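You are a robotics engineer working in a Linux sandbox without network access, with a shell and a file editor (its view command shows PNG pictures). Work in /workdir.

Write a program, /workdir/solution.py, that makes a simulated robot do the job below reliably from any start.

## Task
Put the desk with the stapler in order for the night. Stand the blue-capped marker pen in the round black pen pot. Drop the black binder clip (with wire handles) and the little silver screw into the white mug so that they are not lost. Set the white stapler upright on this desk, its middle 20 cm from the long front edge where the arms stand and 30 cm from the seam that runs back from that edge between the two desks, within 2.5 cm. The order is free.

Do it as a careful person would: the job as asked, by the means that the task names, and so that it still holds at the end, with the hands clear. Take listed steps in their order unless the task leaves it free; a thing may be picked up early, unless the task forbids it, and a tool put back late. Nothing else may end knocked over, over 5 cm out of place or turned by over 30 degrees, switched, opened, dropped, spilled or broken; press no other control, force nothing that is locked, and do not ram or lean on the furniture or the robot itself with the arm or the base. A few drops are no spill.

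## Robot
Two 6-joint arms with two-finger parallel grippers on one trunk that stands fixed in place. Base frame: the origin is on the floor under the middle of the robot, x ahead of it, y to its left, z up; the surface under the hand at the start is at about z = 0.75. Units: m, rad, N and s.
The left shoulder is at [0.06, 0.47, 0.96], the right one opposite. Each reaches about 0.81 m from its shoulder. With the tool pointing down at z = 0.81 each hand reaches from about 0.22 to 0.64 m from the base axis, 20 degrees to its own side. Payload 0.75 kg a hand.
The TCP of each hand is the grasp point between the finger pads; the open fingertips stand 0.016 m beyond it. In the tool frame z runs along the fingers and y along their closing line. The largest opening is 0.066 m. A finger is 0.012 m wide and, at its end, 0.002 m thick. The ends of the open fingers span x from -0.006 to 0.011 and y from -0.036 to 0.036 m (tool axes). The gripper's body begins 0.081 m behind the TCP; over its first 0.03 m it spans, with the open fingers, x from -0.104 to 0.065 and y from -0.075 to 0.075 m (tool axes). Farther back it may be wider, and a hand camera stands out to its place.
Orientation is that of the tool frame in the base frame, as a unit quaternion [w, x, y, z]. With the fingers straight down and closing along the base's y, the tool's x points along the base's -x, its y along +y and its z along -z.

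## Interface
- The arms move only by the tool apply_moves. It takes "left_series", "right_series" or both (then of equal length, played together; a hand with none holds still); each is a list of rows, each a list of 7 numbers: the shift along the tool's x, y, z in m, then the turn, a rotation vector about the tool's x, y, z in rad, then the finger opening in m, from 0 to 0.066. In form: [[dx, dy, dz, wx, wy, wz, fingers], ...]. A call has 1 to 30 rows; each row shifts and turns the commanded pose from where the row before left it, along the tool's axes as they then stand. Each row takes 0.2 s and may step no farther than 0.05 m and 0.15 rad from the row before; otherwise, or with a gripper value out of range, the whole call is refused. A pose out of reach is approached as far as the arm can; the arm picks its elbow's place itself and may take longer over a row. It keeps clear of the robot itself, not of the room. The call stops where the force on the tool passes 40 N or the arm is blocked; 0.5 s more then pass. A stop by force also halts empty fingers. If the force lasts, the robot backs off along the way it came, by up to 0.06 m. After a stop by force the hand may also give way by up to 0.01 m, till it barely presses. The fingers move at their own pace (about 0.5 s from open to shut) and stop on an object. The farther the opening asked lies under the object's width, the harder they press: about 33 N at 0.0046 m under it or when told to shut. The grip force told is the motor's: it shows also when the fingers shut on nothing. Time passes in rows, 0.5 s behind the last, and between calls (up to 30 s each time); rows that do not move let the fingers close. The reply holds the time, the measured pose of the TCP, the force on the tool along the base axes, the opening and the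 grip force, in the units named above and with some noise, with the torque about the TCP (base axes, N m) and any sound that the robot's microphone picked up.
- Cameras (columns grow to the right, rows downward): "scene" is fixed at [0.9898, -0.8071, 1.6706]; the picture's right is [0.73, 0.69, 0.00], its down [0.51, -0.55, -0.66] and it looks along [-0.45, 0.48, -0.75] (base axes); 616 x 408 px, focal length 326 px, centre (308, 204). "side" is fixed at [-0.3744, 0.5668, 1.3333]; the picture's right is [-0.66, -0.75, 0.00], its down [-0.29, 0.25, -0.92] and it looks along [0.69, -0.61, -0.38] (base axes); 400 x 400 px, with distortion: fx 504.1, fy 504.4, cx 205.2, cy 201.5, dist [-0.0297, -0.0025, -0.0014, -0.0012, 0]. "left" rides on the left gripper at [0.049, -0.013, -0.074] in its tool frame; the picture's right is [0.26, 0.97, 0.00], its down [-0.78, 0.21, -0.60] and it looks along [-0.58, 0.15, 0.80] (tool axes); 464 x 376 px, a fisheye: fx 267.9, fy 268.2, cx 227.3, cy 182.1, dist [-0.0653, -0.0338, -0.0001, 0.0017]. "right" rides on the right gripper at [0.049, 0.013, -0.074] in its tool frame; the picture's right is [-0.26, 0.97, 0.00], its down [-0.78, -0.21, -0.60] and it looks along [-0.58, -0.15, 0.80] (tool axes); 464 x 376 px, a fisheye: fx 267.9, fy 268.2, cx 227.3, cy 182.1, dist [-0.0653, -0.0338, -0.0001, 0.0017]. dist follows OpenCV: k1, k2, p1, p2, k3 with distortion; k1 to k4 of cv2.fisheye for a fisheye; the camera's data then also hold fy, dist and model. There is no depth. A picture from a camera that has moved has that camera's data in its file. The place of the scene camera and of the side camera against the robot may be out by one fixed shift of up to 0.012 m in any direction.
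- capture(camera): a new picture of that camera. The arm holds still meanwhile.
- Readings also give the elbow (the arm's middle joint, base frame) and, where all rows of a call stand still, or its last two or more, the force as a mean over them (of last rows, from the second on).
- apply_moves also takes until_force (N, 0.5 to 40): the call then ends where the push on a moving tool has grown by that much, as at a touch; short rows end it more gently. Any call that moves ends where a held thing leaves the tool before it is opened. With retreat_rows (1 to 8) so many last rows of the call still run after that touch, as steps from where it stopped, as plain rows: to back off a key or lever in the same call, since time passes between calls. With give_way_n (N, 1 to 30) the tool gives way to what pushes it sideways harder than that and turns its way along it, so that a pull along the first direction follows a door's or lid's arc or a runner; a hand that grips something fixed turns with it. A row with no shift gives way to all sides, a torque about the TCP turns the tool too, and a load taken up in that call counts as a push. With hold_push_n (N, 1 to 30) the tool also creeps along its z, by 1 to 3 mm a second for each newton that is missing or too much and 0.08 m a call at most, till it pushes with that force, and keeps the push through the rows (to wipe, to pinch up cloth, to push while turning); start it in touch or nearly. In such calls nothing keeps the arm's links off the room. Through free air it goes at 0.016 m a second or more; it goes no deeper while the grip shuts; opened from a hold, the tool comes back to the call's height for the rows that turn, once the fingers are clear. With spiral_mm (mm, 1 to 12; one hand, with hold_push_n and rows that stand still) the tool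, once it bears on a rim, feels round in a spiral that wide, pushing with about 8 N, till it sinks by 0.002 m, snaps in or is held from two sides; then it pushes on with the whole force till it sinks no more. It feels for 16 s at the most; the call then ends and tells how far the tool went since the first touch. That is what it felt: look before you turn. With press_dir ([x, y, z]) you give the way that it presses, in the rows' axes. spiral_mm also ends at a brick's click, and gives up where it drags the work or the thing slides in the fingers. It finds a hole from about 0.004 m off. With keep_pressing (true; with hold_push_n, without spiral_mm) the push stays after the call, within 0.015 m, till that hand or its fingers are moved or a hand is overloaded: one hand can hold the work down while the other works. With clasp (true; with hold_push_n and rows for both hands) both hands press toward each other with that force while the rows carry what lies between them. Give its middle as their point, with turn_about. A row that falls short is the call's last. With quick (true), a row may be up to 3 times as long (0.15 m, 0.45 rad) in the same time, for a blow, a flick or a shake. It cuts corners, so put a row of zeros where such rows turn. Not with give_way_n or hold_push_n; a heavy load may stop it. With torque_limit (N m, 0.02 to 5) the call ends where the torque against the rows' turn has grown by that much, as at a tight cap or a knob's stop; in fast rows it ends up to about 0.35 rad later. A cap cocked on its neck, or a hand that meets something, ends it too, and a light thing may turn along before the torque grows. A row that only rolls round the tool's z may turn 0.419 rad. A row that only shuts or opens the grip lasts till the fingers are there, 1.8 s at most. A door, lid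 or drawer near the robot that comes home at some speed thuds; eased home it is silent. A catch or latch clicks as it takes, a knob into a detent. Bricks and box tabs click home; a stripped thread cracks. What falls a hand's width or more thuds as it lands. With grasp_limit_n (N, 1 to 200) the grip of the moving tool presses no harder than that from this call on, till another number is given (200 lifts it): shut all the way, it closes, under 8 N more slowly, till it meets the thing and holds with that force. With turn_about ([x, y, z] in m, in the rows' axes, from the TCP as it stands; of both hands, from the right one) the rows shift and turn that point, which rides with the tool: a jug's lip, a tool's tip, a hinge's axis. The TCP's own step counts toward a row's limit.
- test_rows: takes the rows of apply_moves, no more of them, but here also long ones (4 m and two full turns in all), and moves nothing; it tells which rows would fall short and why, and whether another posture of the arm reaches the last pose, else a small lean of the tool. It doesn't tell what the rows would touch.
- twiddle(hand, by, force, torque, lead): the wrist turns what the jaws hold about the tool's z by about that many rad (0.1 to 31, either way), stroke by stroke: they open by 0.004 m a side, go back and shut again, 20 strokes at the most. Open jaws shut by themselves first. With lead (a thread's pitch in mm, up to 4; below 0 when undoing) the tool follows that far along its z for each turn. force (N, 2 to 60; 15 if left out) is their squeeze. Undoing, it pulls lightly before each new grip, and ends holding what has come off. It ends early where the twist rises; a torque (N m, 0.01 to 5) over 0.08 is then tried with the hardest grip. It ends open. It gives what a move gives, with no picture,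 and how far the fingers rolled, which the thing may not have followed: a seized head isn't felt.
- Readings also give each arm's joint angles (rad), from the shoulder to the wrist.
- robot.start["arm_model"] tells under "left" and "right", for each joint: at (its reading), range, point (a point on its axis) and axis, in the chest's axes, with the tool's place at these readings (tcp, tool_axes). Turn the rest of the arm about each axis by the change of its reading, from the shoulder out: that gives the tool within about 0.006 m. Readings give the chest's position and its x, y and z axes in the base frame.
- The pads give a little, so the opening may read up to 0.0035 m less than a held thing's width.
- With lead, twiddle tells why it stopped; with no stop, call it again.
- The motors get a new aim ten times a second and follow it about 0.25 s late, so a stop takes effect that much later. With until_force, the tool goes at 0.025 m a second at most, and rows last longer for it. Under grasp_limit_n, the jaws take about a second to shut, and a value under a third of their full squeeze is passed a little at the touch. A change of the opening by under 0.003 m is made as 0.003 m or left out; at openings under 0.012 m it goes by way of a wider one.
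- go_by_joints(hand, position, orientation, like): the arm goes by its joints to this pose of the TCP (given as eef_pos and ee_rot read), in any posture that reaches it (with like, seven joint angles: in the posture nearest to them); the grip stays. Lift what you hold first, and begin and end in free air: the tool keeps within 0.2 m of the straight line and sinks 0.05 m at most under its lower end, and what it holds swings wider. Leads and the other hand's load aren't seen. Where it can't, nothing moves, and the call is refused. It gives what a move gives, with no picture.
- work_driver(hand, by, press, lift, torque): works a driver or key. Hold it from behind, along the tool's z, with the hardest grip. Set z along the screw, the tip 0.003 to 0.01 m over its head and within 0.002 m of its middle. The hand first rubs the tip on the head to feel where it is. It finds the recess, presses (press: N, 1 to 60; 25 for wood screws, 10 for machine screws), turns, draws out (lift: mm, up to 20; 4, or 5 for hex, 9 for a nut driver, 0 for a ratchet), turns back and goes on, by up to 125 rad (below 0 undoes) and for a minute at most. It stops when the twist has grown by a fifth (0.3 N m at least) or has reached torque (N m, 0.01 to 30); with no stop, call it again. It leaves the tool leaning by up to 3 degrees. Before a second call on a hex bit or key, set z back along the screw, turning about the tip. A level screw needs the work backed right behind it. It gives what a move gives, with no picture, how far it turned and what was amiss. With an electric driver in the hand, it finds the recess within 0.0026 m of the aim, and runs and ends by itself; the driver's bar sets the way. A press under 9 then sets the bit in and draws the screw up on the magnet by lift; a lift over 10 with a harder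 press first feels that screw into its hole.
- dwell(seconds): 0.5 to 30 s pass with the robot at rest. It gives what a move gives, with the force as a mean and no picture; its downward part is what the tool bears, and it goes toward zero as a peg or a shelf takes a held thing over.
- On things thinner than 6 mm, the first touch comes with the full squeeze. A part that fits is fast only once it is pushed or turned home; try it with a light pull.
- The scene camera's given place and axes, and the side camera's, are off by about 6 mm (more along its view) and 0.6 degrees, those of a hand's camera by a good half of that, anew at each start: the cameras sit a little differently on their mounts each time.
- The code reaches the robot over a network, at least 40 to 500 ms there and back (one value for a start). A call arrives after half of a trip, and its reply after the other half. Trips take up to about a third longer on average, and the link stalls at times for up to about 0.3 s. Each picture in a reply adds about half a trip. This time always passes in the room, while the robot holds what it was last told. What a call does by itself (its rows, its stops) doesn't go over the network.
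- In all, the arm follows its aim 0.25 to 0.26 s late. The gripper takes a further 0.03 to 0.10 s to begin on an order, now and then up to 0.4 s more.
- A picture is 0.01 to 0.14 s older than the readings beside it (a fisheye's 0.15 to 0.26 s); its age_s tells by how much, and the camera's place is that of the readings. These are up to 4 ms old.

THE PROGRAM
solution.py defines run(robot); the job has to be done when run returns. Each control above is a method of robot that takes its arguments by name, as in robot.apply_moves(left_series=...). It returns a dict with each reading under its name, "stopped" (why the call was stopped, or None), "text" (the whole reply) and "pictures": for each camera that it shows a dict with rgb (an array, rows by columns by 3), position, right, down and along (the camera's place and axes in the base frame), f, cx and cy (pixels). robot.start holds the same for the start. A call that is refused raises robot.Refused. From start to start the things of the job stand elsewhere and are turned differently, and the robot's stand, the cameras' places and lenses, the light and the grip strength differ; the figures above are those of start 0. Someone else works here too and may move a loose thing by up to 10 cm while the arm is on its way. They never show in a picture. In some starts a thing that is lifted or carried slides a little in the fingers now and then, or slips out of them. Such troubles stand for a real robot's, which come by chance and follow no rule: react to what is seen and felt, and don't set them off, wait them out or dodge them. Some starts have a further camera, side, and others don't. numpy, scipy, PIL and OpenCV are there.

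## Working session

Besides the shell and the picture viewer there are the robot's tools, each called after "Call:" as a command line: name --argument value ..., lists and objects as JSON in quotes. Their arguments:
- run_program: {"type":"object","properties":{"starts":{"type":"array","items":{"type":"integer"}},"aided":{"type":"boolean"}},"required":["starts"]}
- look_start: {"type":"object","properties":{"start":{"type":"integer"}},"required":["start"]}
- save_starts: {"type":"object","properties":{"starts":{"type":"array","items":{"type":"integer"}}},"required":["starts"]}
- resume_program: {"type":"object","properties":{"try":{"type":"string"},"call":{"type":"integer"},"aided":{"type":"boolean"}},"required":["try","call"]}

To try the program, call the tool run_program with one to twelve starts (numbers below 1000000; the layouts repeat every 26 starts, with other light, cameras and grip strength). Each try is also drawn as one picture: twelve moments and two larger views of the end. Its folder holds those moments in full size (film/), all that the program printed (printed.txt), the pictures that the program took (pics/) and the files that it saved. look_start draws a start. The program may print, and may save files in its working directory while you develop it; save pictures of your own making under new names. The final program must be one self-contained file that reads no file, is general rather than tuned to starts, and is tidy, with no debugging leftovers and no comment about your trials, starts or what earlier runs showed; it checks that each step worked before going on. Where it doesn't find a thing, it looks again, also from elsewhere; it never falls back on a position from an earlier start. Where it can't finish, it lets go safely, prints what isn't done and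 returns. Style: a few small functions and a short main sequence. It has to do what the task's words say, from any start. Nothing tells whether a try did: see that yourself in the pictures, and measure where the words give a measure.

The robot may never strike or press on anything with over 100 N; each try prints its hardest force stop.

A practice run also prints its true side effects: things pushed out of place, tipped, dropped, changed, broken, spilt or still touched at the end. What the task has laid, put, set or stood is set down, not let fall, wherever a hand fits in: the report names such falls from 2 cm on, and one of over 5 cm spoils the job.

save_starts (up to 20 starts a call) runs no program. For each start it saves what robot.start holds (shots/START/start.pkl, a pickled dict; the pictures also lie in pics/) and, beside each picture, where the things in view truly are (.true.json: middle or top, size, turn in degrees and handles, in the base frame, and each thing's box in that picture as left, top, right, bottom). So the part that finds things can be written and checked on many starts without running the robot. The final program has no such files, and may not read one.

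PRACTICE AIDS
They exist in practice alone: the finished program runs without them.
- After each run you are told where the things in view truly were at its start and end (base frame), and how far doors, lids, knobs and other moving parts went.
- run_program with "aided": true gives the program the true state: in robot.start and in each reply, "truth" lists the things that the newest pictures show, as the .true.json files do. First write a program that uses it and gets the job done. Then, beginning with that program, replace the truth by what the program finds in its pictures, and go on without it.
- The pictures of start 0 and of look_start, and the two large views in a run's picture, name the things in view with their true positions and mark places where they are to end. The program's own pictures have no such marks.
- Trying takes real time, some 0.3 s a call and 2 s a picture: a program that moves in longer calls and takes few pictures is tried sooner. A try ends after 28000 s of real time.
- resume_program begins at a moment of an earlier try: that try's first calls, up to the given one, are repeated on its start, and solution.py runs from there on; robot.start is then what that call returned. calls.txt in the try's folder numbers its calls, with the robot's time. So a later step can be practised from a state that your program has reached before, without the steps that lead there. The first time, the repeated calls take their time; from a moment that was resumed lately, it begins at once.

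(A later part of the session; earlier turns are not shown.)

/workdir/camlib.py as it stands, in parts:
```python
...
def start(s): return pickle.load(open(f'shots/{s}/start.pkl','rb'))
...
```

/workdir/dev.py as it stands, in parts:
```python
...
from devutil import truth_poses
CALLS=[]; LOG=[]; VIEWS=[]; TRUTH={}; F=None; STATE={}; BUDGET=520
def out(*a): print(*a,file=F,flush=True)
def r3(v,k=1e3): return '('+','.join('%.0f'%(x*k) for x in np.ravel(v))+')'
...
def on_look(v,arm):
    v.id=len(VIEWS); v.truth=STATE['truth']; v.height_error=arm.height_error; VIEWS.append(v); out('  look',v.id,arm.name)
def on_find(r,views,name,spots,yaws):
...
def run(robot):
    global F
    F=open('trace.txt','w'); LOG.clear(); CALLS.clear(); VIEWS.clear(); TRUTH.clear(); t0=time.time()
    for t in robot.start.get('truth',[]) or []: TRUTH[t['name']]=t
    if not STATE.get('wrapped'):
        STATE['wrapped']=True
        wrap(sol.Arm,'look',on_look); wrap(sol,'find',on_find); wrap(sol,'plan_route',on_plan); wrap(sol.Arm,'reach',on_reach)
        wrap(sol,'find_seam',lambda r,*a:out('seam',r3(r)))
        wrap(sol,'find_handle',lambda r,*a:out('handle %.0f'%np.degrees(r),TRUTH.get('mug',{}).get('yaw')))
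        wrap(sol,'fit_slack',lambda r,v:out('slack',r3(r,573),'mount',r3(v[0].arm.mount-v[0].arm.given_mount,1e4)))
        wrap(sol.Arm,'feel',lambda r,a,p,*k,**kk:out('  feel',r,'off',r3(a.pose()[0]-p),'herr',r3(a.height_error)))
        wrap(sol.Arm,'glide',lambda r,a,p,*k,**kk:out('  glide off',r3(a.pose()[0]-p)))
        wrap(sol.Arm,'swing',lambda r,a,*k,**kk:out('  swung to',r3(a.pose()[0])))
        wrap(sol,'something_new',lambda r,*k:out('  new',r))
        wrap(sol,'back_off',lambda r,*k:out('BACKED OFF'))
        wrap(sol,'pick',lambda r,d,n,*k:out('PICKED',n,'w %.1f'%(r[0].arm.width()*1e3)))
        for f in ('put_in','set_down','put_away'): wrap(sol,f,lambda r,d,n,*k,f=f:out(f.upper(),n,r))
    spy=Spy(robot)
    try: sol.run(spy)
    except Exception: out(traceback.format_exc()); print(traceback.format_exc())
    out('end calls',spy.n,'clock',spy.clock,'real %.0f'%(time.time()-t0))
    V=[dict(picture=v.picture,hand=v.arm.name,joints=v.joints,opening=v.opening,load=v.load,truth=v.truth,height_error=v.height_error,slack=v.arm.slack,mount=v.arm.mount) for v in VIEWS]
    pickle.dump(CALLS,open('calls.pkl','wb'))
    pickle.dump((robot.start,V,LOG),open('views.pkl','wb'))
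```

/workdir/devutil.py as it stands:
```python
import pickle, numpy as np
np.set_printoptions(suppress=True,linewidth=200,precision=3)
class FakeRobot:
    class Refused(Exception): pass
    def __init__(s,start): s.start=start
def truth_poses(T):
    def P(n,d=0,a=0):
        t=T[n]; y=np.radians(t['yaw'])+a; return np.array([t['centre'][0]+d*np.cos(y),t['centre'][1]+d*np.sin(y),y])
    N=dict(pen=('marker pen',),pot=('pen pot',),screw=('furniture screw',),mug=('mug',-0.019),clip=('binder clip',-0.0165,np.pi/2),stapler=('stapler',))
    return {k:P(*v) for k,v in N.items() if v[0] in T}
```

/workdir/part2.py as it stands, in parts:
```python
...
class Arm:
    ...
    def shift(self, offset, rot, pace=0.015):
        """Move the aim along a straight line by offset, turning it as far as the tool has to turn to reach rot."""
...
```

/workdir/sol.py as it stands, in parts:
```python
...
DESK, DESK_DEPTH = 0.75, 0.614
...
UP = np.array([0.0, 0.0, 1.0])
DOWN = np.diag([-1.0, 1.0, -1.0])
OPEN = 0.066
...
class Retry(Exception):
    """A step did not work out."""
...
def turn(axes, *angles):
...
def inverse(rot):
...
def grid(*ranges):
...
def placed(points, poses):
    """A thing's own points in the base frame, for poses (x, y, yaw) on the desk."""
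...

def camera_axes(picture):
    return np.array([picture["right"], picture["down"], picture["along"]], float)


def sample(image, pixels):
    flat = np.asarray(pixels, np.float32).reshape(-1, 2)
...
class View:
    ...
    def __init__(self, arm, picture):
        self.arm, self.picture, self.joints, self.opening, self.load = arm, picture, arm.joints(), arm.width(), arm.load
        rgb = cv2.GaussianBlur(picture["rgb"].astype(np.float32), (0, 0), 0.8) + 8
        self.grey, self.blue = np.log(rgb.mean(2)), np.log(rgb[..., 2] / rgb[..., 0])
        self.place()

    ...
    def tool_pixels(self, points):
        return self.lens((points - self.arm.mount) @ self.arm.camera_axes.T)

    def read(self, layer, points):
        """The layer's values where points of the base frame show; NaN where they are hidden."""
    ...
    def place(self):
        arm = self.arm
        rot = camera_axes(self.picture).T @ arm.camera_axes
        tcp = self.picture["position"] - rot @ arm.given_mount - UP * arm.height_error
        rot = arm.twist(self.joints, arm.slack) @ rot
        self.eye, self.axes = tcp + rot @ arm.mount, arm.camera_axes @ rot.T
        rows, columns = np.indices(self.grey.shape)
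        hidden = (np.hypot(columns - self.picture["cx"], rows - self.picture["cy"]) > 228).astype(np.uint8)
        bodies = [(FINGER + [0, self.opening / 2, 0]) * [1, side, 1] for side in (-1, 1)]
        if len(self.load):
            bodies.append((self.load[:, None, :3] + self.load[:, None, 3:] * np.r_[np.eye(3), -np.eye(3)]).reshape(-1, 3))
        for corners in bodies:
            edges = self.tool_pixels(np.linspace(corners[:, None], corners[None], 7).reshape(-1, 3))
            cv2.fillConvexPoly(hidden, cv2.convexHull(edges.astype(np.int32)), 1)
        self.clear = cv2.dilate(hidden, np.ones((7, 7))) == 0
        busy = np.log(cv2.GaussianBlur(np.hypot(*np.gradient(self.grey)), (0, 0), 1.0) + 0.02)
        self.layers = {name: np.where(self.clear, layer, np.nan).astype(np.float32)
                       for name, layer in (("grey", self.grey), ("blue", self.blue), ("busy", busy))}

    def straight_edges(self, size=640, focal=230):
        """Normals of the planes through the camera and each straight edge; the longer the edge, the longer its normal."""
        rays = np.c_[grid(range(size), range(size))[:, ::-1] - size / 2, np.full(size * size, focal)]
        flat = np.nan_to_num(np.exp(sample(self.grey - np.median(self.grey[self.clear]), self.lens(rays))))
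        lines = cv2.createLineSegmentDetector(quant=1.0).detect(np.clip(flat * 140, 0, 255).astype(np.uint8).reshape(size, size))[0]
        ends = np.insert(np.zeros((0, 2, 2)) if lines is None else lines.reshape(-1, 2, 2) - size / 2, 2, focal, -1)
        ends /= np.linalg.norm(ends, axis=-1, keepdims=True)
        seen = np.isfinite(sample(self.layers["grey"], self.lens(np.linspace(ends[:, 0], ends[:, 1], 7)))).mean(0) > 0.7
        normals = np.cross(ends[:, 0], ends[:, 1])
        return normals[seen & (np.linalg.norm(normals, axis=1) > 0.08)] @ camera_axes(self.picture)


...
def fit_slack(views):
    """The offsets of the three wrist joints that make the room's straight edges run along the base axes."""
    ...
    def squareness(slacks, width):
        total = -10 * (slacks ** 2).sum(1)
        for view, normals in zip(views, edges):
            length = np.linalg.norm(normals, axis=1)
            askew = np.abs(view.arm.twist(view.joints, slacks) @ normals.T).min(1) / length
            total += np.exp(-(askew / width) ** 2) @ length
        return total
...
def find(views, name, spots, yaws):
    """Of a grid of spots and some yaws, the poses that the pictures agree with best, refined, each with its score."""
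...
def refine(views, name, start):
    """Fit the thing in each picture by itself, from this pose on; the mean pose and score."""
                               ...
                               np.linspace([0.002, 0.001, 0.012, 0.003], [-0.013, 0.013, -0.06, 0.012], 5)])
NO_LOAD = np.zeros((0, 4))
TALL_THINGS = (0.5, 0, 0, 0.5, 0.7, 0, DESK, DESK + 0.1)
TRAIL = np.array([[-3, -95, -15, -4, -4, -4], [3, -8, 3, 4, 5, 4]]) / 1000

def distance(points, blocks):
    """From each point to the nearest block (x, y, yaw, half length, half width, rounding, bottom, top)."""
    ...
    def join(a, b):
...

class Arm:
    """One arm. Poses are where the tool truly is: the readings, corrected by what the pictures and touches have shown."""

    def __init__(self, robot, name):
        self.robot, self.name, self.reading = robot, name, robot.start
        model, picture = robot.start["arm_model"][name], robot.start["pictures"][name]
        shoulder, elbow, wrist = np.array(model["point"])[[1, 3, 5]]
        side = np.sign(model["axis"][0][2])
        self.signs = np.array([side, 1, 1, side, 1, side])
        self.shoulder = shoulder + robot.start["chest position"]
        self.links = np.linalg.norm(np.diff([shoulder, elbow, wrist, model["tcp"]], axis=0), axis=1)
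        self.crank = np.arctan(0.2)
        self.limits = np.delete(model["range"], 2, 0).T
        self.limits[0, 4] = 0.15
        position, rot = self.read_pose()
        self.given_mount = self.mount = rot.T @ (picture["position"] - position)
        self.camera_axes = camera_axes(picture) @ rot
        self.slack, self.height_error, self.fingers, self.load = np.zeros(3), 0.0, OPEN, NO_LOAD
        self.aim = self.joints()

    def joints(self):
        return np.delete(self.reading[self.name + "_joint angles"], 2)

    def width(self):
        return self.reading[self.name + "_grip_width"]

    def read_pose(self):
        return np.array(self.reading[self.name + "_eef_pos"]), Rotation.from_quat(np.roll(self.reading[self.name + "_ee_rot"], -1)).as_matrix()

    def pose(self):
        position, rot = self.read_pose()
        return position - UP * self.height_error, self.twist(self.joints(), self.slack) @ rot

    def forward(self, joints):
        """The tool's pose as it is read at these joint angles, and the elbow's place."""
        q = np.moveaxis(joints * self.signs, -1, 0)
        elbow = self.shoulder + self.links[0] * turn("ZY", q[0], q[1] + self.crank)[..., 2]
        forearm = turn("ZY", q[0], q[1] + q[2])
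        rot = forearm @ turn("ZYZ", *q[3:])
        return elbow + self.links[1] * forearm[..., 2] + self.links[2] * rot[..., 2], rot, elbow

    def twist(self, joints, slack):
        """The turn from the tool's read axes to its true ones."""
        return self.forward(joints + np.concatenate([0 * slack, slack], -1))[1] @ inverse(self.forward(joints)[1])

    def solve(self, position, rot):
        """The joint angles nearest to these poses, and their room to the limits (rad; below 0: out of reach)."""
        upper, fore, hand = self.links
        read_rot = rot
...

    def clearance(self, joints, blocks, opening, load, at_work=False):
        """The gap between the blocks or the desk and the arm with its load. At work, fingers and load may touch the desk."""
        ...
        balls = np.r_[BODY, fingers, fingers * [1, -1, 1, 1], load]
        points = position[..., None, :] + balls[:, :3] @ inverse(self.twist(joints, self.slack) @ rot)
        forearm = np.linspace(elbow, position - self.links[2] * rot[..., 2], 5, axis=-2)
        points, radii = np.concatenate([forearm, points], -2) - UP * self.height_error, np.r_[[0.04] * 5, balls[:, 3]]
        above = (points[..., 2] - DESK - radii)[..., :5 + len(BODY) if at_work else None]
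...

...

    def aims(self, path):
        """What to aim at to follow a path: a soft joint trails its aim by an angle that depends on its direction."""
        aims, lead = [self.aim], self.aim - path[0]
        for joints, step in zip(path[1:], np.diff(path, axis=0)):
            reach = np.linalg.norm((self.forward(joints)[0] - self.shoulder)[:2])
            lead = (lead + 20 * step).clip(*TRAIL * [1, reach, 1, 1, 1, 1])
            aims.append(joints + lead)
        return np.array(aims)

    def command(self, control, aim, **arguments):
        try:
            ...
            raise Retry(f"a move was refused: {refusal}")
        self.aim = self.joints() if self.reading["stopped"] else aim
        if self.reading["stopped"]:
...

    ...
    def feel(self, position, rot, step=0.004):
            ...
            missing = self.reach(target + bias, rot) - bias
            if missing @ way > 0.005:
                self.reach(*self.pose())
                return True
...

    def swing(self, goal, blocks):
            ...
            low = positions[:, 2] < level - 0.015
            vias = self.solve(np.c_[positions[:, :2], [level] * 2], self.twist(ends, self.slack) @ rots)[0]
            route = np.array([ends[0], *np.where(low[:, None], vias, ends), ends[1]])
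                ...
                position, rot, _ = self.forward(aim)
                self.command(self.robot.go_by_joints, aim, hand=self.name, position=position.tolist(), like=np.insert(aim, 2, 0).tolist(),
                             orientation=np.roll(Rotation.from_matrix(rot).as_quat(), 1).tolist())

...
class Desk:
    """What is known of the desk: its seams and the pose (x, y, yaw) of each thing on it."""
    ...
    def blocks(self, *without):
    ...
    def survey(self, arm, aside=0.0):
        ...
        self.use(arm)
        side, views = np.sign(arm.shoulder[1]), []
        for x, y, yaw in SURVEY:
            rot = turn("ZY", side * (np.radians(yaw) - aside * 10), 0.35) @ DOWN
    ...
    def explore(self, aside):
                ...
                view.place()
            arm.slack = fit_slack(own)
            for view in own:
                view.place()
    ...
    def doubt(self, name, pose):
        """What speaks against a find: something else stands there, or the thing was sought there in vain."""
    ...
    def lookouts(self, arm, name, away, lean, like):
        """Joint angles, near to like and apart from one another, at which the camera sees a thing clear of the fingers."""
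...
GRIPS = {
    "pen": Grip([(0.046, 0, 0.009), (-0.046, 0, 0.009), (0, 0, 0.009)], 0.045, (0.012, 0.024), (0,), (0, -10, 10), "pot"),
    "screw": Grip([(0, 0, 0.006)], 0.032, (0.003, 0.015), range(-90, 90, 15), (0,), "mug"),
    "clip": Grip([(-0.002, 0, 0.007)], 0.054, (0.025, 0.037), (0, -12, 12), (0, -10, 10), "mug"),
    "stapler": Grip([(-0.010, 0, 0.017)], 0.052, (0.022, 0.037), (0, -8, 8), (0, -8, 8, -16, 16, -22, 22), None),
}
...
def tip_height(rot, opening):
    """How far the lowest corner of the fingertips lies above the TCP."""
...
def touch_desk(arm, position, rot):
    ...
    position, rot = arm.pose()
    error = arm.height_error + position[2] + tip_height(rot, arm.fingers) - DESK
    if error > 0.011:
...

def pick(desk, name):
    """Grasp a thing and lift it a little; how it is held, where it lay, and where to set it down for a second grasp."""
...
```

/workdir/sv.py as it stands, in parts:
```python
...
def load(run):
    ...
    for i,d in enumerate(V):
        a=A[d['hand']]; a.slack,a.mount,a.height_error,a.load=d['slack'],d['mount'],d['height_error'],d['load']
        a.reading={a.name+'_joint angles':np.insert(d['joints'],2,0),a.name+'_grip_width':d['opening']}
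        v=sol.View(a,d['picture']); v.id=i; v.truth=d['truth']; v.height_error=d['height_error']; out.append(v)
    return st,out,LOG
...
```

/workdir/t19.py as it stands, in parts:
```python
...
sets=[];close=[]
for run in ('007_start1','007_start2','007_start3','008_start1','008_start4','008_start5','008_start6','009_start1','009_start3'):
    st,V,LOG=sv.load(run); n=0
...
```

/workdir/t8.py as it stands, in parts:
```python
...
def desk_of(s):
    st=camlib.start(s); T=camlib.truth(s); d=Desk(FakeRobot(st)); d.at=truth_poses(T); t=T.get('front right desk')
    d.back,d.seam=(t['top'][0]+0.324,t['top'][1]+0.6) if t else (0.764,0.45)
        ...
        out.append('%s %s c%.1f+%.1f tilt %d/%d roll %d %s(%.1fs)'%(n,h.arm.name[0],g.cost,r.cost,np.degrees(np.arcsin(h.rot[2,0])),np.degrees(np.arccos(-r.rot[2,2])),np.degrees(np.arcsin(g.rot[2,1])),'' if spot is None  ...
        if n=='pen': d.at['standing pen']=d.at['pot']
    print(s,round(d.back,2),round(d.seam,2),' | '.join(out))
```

```bash
cd /workdir && cp sol.py sol_v3.py && cat > ed.py <<'E'
class Ed:
    def __init__(s,f='sol.py'): s.f=f; s.s=open(f).read()
    def rep(s,a,b,n=1):
        assert s.s.count(a)==n,(a,s.s.count(a)); s.s=s.s.replace(a,b)
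    def between(s,a,b,new):
        assert s.s.count(a)==1,(a,s.s.count(a))
        i=s.s.index(a); j=s.s.index(b,i) if b else len(s.s); s.s=s.s[:i]+new+s.s[j:]
    def save(s): open(s.f,'w').write(s.s)
E
python - <<'E'
from ed import Ed
e=Ed()
e.rep('arm, picture, arm.joints(), arm.width(), arm.load','arm, picture, arm.read_joints(), arm.width(), arm.load')
e.between('''        arm = self.arm
        rot = camera_axes(self.picture).T''','        rows, columns = np.indices','''        arm = self.arm
        position, rot, _ = arm.forward(self.joints + arm.slack)
        self.eye, self.axes = position + rot @ arm.mount, arm.camera_axes @ rot.T
''')
e.rep('''"""Normals of the planes through the camera and each straight edge; the longer the edge, the longer its normal."""''',
      '''"""Normals, in the tool's axes, of the planes through the camera and each straight edge, as long as the edge."""''')
e.rep('@ camera_axes(self.picture)\n','@ self.arm.camera_axes\n')
e.rep('''            askew = np.abs(view.arm.twist(view.joints, slacks) @ normals.T).min(1) / length
''','''            askew = np.abs(view.arm.forward(view.joints + np.c_[0 * slacks, slacks])[1] @ normals.T).min(1) / length
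''')
e.between('class Arm:','    def clearance(self','''class Arm:
    """One arm. Its joint angles and poses are the true ones: the readings, corrected by what pictures and touches have shown."""

    def __init__(self, robot, name):
        self.robot, self.name, self.reading = robot, name, robot.start
        model, picture = robot.start["arm_model"][name], robot.start["pictures"][name]
        shoulder, elbow, wrist = np.array(model["point"])[[1, 3, 5]]
        self.side = np.sign(shoulder[1])
        self.signs = np.where([1, 0, 0, 1, 0, 1], np.sign(model["axis"][0][2]), 1)
        self.shoulder = shoulder + robot.start["chest position"]
        self.links = np.linalg.norm(np.diff([shoulder, elbow, wrist, model["tcp"]], axis=0), axis=1)
        self.limits = np.delete(model["range"], 2, 0).T
        self.limits[0, 4] = 0.15
        self.slack, self.shift, self.fingers, self.load = np.zeros(6), np.zeros(3), OPEN, NO_LOAD
        self.aim = self.read_joints()
        position, rot = self.pose()
        self.mount, self.camera_axes = rot.T @ (picture["position"] - position), np.array([picture[key] for key in ("right", "down", "along")]) @ rot

    def read_joints(self):
        return np.delete(self.reading[self.name + "_joint angles"], 2)

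    def joints(self):
        return self.read_joints() + self.slack

    def width(self):
        return self.reading[self.name + "_grip_width"]

    def pose(self):
        return self.forward(self.joints())[:2]

    def calibrate(self, wrist_slack):
        """Take on the wrist's offsets; with the tool straight down over the middle of the desk they leave the TCP as read."""
        usual = self.solve(np.array([0.42, 0.3 * self.side, 0.85]), DOWN)[0]
        self.slack, self.shift = np.r_[0, 0, 0, wrist_slack], np.zeros(3)
        self.shift = self.forward(usual)[0] - self.forward(usual + self.slack)[0]

    def forward(self, joints):
        """The tool's pose at these joint angles, and the elbow's place."""
        q = np.moveaxis(joints * self.signs, -1, 0)
        elbow = self.shoulder + self.shift + self.links[0] * turn("ZY", q[0], q[1] + CRANK)[..., 2]
        forearm = turn("ZY", q[0], q[1] + q[2])
        rot = forearm @ turn("ZYZ", *q[3:])
        return elbow + self.links[1] * forearm[..., 2] + self.links[2] * rot[..., 2], rot, elbow

    def solve(self, position, rot):
        """The joint angles nearest to these poses, and their room to the limits (rad; below 0: out of reach)."""
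        upper, fore, hand = self.links
        x, y, z = np.moveaxis(position - hand * rot[..., 2] - self.shoulder - self.shift, -1, 0)
        reach = np.sqrt(x * x + y * y + z * z)
        spare = upper + fore - 0.007 - reach
        bend = np.arccos(((reach + spare.clip(None, 0)) ** 2 - upper ** 2 - fore ** 2) / (2 * upper * fore))
        waist = np.arctan2(y, x)
        lift = np.arctan2(np.hypot(x, y), z) - np.arctan2(fore * np.sin(bend), upper + fore * np.cos(bend))
        m = inverse(turn("ZY", waist, lift + bend)) @ rot
        joints = np.stack([waist, lift - CRANK, bend + CRANK, np.arctan2(m[..., 1, 2], m[..., 0, 2]),
                           np.arccos(m[..., 2, 2].clip(-1, 1)), np.arctan2(m[..., 2, 1], -m[..., 2, 0])], -1) * self.signs
        low, high = self.limits + self.slack + [[0.06], [-0.06]]
        return joints.clip(low, high), np.minimum(np.minimum(joints - low, high - joints).min(-1), spare * 5)

''')
e.rep('''def camera_axes(picture):
    return np.array([picture["right"], picture["down"], picture["along"]], float)


''','')
e.rep('NO_LOAD = np.zeros((0, 4))\n','NO_LOAD = np.zeros((0, 4))\nCRANK = np.arctan(0.2)\n')
e.rep('@ inverse(self.twist(joints, self.slack) @ rot)','@ inverse(rot)')
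e.rep('np.concatenate([forearm, points], -2) - UP * self.height_error,','np.concatenate([forearm, points], -2),')
e.between('    def aims(self, path):','    def command(','''    def aims(self, path):
        """The readings to aim at to follow a path: a soft joint trails its aim by an angle that depends on its direction."""
        aims, lead = [self.aim], self.aim - self.read_joints()
        for joints, step in zip(path[1:], np.diff(path, axis=0)):
            reach = np.linalg.norm((self.forward(joints)[0] - self.shoulder)[:2])
            lead = (lead + 20 * step).clip(*TRAIL * [1, reach, 1, 1, 1, 1])
            aims.append(joints - self.slack + lead)
        return np.array(aims)

''')
e.rep('self.aim = self.joints() if self.reading["stopped"] else aim','self.aim = self.read_joints() if self.reading["stopped"] else aim')
e.rep('''            if missing @ way > 0.005:
''','''            pushed_back = way @ self.reading[self.name + "_force"] < -4
            if missing @ way > (0.005 if pushed_back else 0.013):
''')
e.rep('self.twist(ends, self.slack) @ rots)[0]','rots)[0]')
e.rep('position=position.tolist(), like','position=(position - self.shift).tolist(), like')
e.rep('''        side, views = np.sign(arm.shoulder[1]), []
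''','''        side, views = arm.side, []
''')
e.rep('            arm.slack = fit_slack(own)\n','            arm.calibrate(fit_slack(own))\n')
e.between('    error = arm.height_error + position[2]','def pick(','''    height = position[2] + tip_height(rot, arm.fingers) - DESK
    if height > 0.009:
        raise Retry("the fingers came down on something")
    arm.shift[2] -= height


''')
e.save()
assert 'height_error' not in e.s and 'twist' not in e.s and 'read_pose' not in e.s
d=Ed('dev.py')
d.rep('v.height_error=arm.height_error','v.shift=arm.shift.copy()')
d.rep("r3(a.height_error)","r3(a.shift[2])")
d.rep("r3(v[0].arm.mount-v[0].arm.given_mount,1e4)","r3(v[0].arm.mount,1e4)")
d.rep("height_error=v.height_error","shift=v.shift")
d.rep("BUDGET=520","BUDGET=650")
d.save()
d=Ed('sv.py')
d.rep("a.slack,a.mount,a.height_error,a.load=d['slack'],d['mount'],d['height_error'],d['load']\n","a.mount,a.load=d['mount'],d['load']; a.calibrate(d['slack'][-3:]); a.shift=d.get('shift',a.shift)\n")
d.rep("; v.height_error=d['height_error']","")
d.save()
E
cat > t27.py <<'E'
import sv,sol,sys
from devutil import *
for run in sys.argv[1:]:
    st,V,LOG=sv.load(run); print(run); o=[]
    for l in LOG:
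        if l['truth'] is None or len(l['views'])>3 or l['score']<0.3 or max(l['views'])>110: continue
        W=[V[i] for i in l['views']]; n=l['name']; T=l['truth']
        best=max((sol.refine(W,n,p) for p in (l['pose'],T*[1,1,n not in sol.ROUND])),key=lambda r:r[1])
        f=lambda p:'%d,%d'%tuple(np.round((p-T)[:2]*1e3))
        o.append('%s%d %s %.2f>%s %.2f'%(n[:3],l['views'][0],f(l['pose']),l['score'],f(best[0]),best[1]))
    print(' | '.join(o))
    dv=max(np.linalg.norm(v.arm.forward(v.joints)[0]-v.arm.shift+v.arm.forward(v.joints)[1]@sol.Arm(FakeRobot(st),v.arm.name).mount-v.picture['position']) for v in V); print('max cam diff',dv)
E
python t27.py 010_start0 010_start9 010_start1; python t8.py | grep -c NONE
```

```text
010_start0
pen14 -2,-7 0.67>9,2 0.60 | pen15 -4,-5 0.57>9,2 0.58 | pen28 -2,16 0.44>7,4 0.74 | pen29 -8,-8 0.40>8,4 0.67 | pen42 -1,5 0.72>9,2 0.81 | pen43 -4,8 0.55>9,3 0.77 | pen56 2,0 0.82>4,-2 0.87 | pen57 2,1 0.62>3,-2 0.86 | pot58 -2,3 0.82>-2,-1 0.83 | pen71 0,-2 0.86>5,-2 0.86 | pen72 2,-2 0.85>4,-3 0.86 | pot73 -3,3 0.80>-2,-1 0.81 | pen86 -2,0 0.80>2,-2 0.80 | pen100 -2,-1 0.78>-1,-4 0.78 | pen101 -2,-2 0.71>0,-5 0.71 | pot102 1,0 0.76>0,-1 0.74
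max cam diff 0.0024450148624845084
010_start9
pen14 3,-3 0.65>3,-3 0.65 | pen15 3,-2 0.48>3,-3 0.47 | pot16 1,0 0.73>4,0 0.71 | pot17 1,0 0.70>2,-1 0.70 | scr18 -3,-3 0.69>-3,-2 0.69 | scr19 -4,-3 0.53>0,3 0.56 | mug20 1,-1 0.88>1,-2 0.89 | mug21 1,-1 0.88>1,-3 0.89 | cli22 -4,-13 0.85>-7,-2 0.85 | cli23 -5,-9 0.87>-7,-1 0.87 | mug24 1,1 0.89>3,-4 0.89 | mug25 2,-1 0.89>2,-3 0.89 | sta26 -4,-11 0.80>-2,-5 0.82 | sta29 -6,-9 0.89>-2,-8 0.89 | sta42 -4,-11 0.67>-3,-4 0.83 | sta46 1,-5 0.56>-3,1 0.56
max cam diff 0.002161228876998754
010_start1
pen14 -3,-5 0.63>2,-4 0.63 | pen15 -5,-10 0.53>3,-4 0.56 | pot16 -2,-6 0.53>3,-6 0.53 | pot17 -3,-4 0.78>2,-4 0.78 | scr18 -5,4 0.64>-4,2 0.64 | scr19 -4,4 0.56>-4,2 0.56 | mug20 2,1 0.89>3,3 0.89 | mug21 1,1 0.90>2,2 0.89 | cli22 1,3 0.86>1,0 0.86 | cli23 1,3 0.86>1,1 0.86 | mug24 1,1 0.87>2,1 0.89 | mug25 0,-1 0.89>1,1 0.89 | sta26 -2,4 0.78>-1,3 0.78 | sta29 -2,4 0.46>-4,6 0.45 | sta42 -2,4 0.77>-1,3 0.77 | sta45 -1,5 0.46>-2,8 0.44 | sta46 0,7 0.68>2,4 0.70
max cam diff 0.0018107672207977714
0Traceback (most recent call last):
  File "/workdir/t8.py", line 13, in <module>
    try: h,g,spot=plan_route(d,n)
                  ~~~~~~~~~~^^^^^
  File "/workdir/sol.py", line 692, in plan_route
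    pose, others = desk.at[name], desk.blocks(name)
                                  ~~~~~~~~~~~^^^^^^
  File "/workdir/sol.py", line 494, in blocks
    for name, pose in self.at.items() if name not in without for x, length, width, rounding, height in self.solids[name]]
                                                                                                       ~~~~~~~~~~~^^^^^^
KeyError: 'standing pen'
```

```bash
cd /workdir && sed -i "s/d.at\['standing pen'\]=d.at\['pot'\]/d.solids['pot']=POT_WITH_PEN/" t8.py && cat > t28.py <<'E'
import sv,sol,sys
from devutil import *
for run,a in (('010_start1',30),('010_start9',30),('009_start3',122)):
    st,V,LOG=sv.load(run); W=V[a:a+12]; d=sol.Desk(FakeRobot(st))
    P=truth_poses({t['name']:t for v in W for t in v.truth or []}); t=[t for t in st['truth'] if t['name']=='front right desk'][0]
    d.back,d.seam=t['top'][0]+0.324,t['top'][1]+0.6; print(run,{k:(v[:2]*1e3).round().tolist() for k,v in P.items()},d.back,d.seam)
    for n in ('pen','clip','screw'):
        d.at={k:v for k,v in P.items() if k in('mug','pot','stapler')}
        if run=='009_start3': d.at.update({k:P[k] for k in ('pen','clip')})
        spots=np.stack(np.meshgrid(*map(np.arange,(0.15,-0.45),(d.back-0.09,d.seam+0.15),[0.003 if n in sol.ROUND else 0.006]*2),indexing='ij'),-1)
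        f=sol.find(W,n,spots,np.zeros(1) if n in sol.ROUND else np.arange(24)*np.pi/12)
        f=sorted([(s-d.doubt(n,p),p) for p,s in f],key=lambda a:-a[0])
        print('  ',n,['%.2f (%d,%d)'%(s,*(p[:2]*1e3)) for s,p in f[:5]])
E
python t28.py; python sv.py 010_start9 20 21 24 25 16 17 46 47
```

```text
010_start1 {'pen': [481.0, -141.0], 'pot': [479.0, -148.0], 'screw': [553.0, 303.0], 'mug': [557.0, 282.0], 'clip': [574.0, 274.0], 'stapler': [617.0, 92.0]} 0.764 0.44999999999999996
   pen ['0.16 (436,-178)', '0.16 (429,-108)', '0.15 (665,105)', '0.15 (516,-185)', '0.15 (419,-131)']
   clip ['0.57 (672,161)', '0.52 (672,160)', '0.46 (670,-303)', '0.44 (669,-301)', '0.41 (671,-296)']
   screw ['0.44 (659,-315)', '0.41 (476,454)', '0.41 (573,454)', '0.41 (406,454)', '0.41 (467,454)']
010_start9 {'pen': [563.0, -19.0], 'pot': [557.0, -24.0], 'screw': [576.0, 397.0], 'mug': [561.0, 404.0], 'clip': [548.0, 414.0], 'stapler': [672.0, 110.0]} 0.8140000000000001 0.44999999999999996
   pen ['0.18 (719,99)', '0.16 (717,126)', '0.15 (183,262)', '0.15 (693,97)', '0.14 (690,99)']
   clip ['0.36 (717,156)', '0.33 (517,382)', '-0.51 (585,418)', '-0.54 (585,422)', '-0.54 (586,419)']
   screw ['0.69 (288,-241)', '0.44 (713,-311)', '0.41 (467,447)', '0.41 (401,447)', '0.40 (481,447)']
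009_start3 {'pen': [364.0, 55.0], 'pot': [447.0, -107.0], 'screw': [276.0, 470.0], 'mug': [358.0, 393.0], 'clip': [476.0, 50.0], 'stapler': [621.0, 207.0]} 0.764 0.5
   pen ['0.83 (363,51)', '0.53 (280,67)', '0.45 (279,56)', '0.43 (404,43)', '0.28 (287,86)']
   clip ['0.80 (479,47)', '0.53 (478,49)', '0.46 (674,-246)', '0.45 (672,-251)', '0.44 (478,42)']
   screw ['0.45 (671,320)', '0.44 (368,499)', '0.44 (359,499)', '0.44 (450,499)', '0.41 (512,499)']
```

View /workdir/v/a.png

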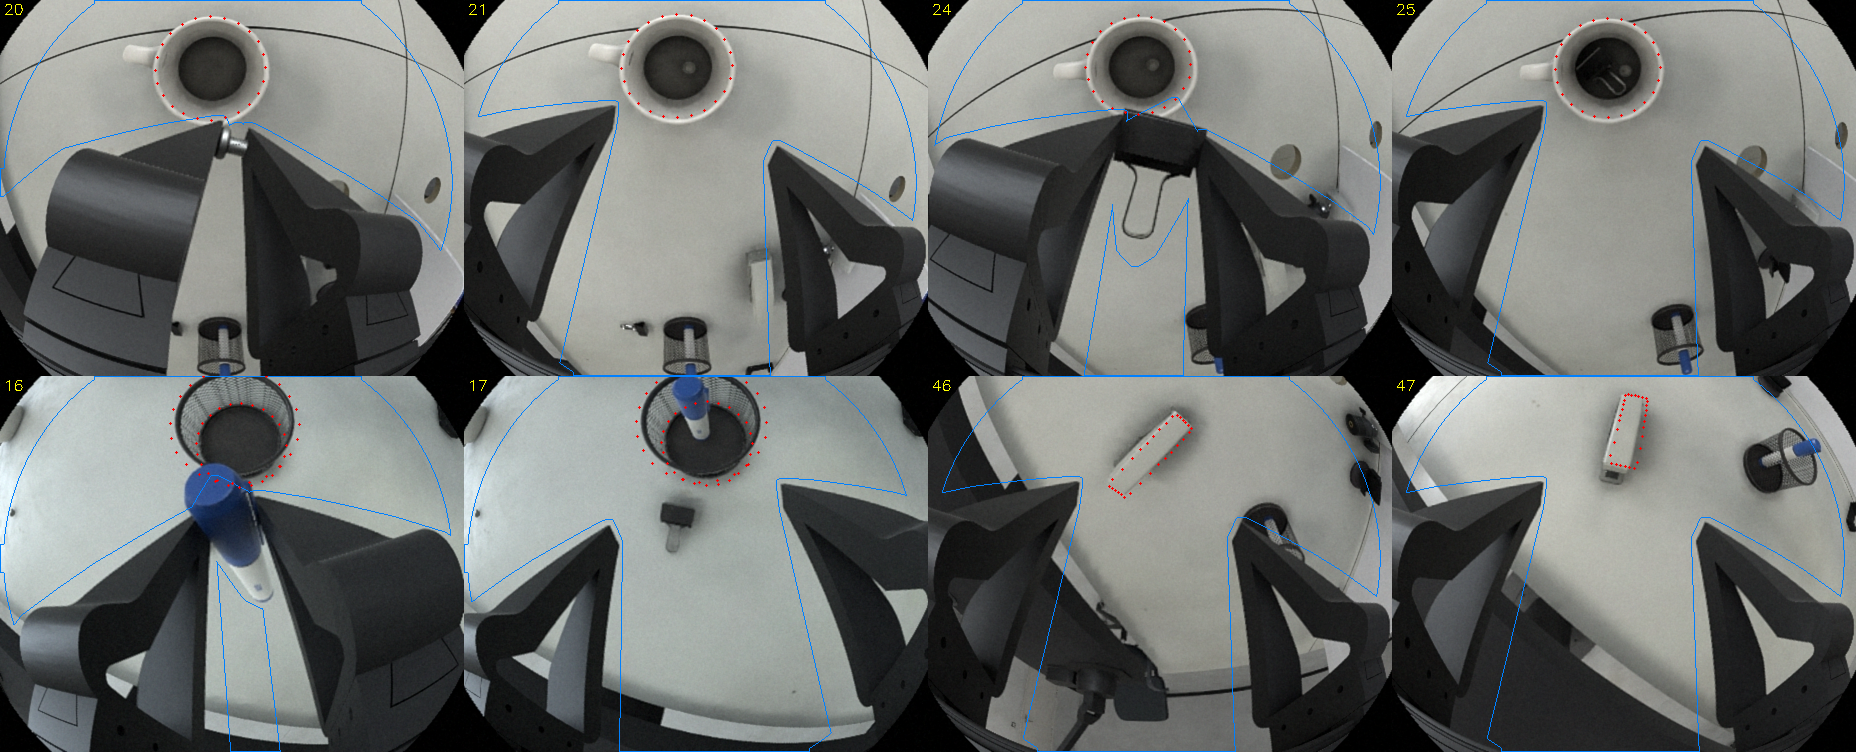

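```bash
cd /workdir && cat > t29.py <<'E'
import sv,sol,sys
from devutil import *
from scipy.ndimage import maximum_filter,minimum_filter
def mp(v,LOG):
    l=[l for l in LOG if l['views']==[v.id]][0]; p=sol.refine([v],l['name'],l['pose'])[0]
    h,r={"mug":(0.01,0.04),"pot":(0.09,0.036)}[l['name']]
    P=np.insert(sol.grid(*[np.linspace(-r,r,81)]*2),2,h,1); g=v.read('grey',sol.placed(P,p*[1,1,0]))
    return np.where(np.hypot(*P.T[:2])<r,g,np.nan).reshape(81,81)
def ex(b,a):
    off=np.nanmedian(a-b); a=a-off
    hi,lo=maximum_filter(np.nan_to_num(b,nan=np.inf),7),minimum_filter(np.nan_to_num(b,nan=-np.inf),7)
    e=np.sort(np.nan_to_num(np.maximum(a-hi,lo-a),nan=-1,neginf=-1).ravel())[::-1]
    return 'off %.2f top10 %.2f top30 %.2f'%(off,e[10],e[30])
if __name__=='__main__':
  for run,ids in (('010_start1',(20,21,24,25)),('010_start9',(20,21,24,25)),('009_start3',(134,135,139,140)),('010_start0',(58,73,102))):
    st,V,LOG=sv.load(run); M=[mp(V[i],LOG) for i in ids]
    print(run,' | '.join(ex(b,a) for b,a in zip(M,M[1:])))
E
python t29.py
```

```text
010_start1 off -0.12 top10 0.34 top30 0.30 | off 0.09 top10 0.09 top30 0.06 | off -0.25 top10 1.16 top30 1.11
010_start9 off 0.03 top10 0.32 top30 0.23 | off -0.07 top10 0.06 top30 0.05 | off -0.26 top10 0.88 top30 0.84
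009_start3 off -0.05 top10 0.41 top30 0.33 | off -0.08 top10 0.72 top30 0.65 | off -0.10 top10 0.82 top30 0.72
010_start0 off 0.11 top10 0.21 top30 0.05 | off -0.06 top10 0.71 top30 0.47
```

```bash
cd /workdir && python - <<'E'
from ed import Ed
e=Ed()
e.rep('self.load[:, None, 3:] * np.r_[np.eye(3), -np.eye(3)]','self.load[:, None, 3:] * 1.7 * np.r_[np.eye(3), -np.eye(3)]')
e.between('    def doubt(self','    def lookouts(self','''    def doubt(self, name, pose):
        """What speaks against a find: something else stands there or looks alike there, or it was sought there in vain."""
        taken = distance(np.r_[pose[:2], DESK + 0.005], self.blocks(name)) < 0
        alike = pose[0] > self.back - 0.12 or abs(pose[1] - self.seam) < 0.012
        in_vain = sum(missed == name and np.linalg.norm((place - pose)[:2]) < 0.03 for missed, place in self.misses)
        return (taken + 0.3 * alike + 0.2 * in_vain) * (name in GRIPS)

''')
e.between('            failures = sum(','            plans.append(','''            failures = sum(old.arm is arm and (old.point == point).all() and np.allclose(old.rot, hold.rot, atol=0.2)
                           for old, place in desk.tried if np.linalg.norm((place - pose)[:2]) < 0.02)
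''')
e.rep('desk.tried.append(hold)','desk.tried.append((hold, grasp.planned))')
e.rep('''    return np.sum((after > high + 0.3) | (after < low - 0.3))''','''    after = after - np.nanmedian(after - before)
    return np.sum((after > high + 0.19) | (after < low - 0.19))''')
e.rep('desk.tried, home = [], GRIPS[name].home','home = GRIPS[name].home')
e.save()
E
python t8.py | cut -c1-200 | head -13
```

```text
0 0.71 0.4 pen r c0.3+1.8 tilt -24/65 roll 0 (0.3s) | screw l c0.1+0.0 tilt 0/0 roll 0 (0.2s) | clip l c1.8+0.2 tilt 32/1 roll 0 (0.1s) | stapler l c2.5+0.2 tilt 32/31 roll 0 (0.0s)
1 0.76 0.45 pen l c1.2+2.3 tilt -32/57 roll 0 (0.2s) | screw l c0.1+0.1 tilt 0/0 roll 0 (0.2s) | clip l c0.1+0.1 tilt 0/0 roll 0 (0.1s) | stapler l c1.9+0.1 tilt -32/31 roll 0 (0.0s)
2 0.81 0.45 pen r c0.6+2.8 tilt -8/81 roll 0 (0.2s) | screw l c0.1+0.1 tilt 0/0 roll 0 (0.3s) | clip l c1.0+0.2 tilt 32/1 roll 0 (0.1s) | stapler l c2.1+0.1 tilt 32/31 roll -8 (0.0s)
3 0.76 0.5 pen l c0.4+1.9 tilt -24/65 roll 0 (0.2s) | screw l c0.1+0.1 tilt 0/0 roll 0 (0.3s) | clip l c0.2+0.1 tilt -16/0 roll 0 (0.1s) | stapler l c1.4+0.1 tilt 24/23 roll 0 (0.0s)
4 0.76 0.5 pen l c0.4+2.2 tilt -24/65 roll 0 (0.1s) | screw l c0.3+0.1 tilt 16/0 roll 0 (0.2s) | clip l c1.3+0.1 tilt 8/8 roll -9 (0.2s) | stapler l c1.8+0.1 tilt 24/23 roll 0 (0.0s)
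5 0.76 0.45 pen r c0.8+1.4 tilt -40/49 roll 0 (0.1s) | screw l c0.1+0.1 tilt 0/0 roll 0 (0.2s) | clip l c0.1+0.1 tilt 8/8 roll 0 (0.2s) | stapler l c2.0+0.1 tilt 32/31 roll 0 (0.0s)
6 0.71 0.45 pen r c0.5+1.6 tilt -32/57 roll 0 (0.2s) | screw l c2.6+0.2 tilt -24/8 roll 0 (0.1s) | clip l c0.1+0.1 tilt 0/0 roll 0 (0.2s) | stapler l c1.2+0.1 tilt 24/23 roll 0 (0.0s)
7 0.76 0.5 pen l c0.3+2.2 tilt -24/65 roll 0 (0.1s) | screw l c0.9+0.1 tilt -16/0 roll 0 (0.1s) | clip l c0.1+0.1 tilt 0/0 roll 0 (0.2s) | stapler l c1.2+0.1 tilt 24/23 roll 0 (0.0s)
8 0.76 0.45 pen r c0.2+2.2 tilt -16/73 roll 0 (0.2s) | screw l c0.1+0.1 tilt 0/0 roll 0 (0.3s) | clip l c0.5+0.2 tilt 24/8 roll 0 (0.1s) | stapler l c2.9+0.1 tilt 32/31 roll 0 (0.0s)
9 0.81 0.45 pen r c0.6+1.6 tilt -32/57 roll 0 (0.2s) | screw l c0.1+0.1 tilt 0/0 roll 0 (0.2s) | clip l c1.7+0.2 tilt 32/1 roll 0 (0.1s) | stapler l c3.5+0.1 tilt 32/31 roll -22 (0.0s)
10 0.71 0.45 pen r c1.4+1.6 tilt -32/58 roll 0 (0.2s) | screw l c0.1+0.1 tilt 0/0 roll 0 (0.2s) | clip l c1.1+0.2 tilt 24/8 roll 0 (0.1s) | stapler l c1.2+0.1 tilt -8/8 roll 0 (0.1s)
11 0.76 0.45 pen r c0.4+2.0 tilt -24/65 roll 0 (0.1s) | screw l c0.5+0.2 tilt 24/8 roll 0 (0.2s) | clip l c0.1+0.1 tilt -8/8 roll 0 (0.1s) | stapler l c1.9+0.0 tilt 24/23 roll 0 (0.0s)
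12 0.76 0.45 pen l c2.1+2.4 tilt -24/65 roll -10 (0.1s) | screw l c0.1+0.1 tilt 0/0 roll 0 (0.3s) | clip l c0.1+0.1 tilt 0/0 roll 0 (0.2s) | stapler l c2.6+0.1 tilt 32/31 roll -8 (0.0s)
```

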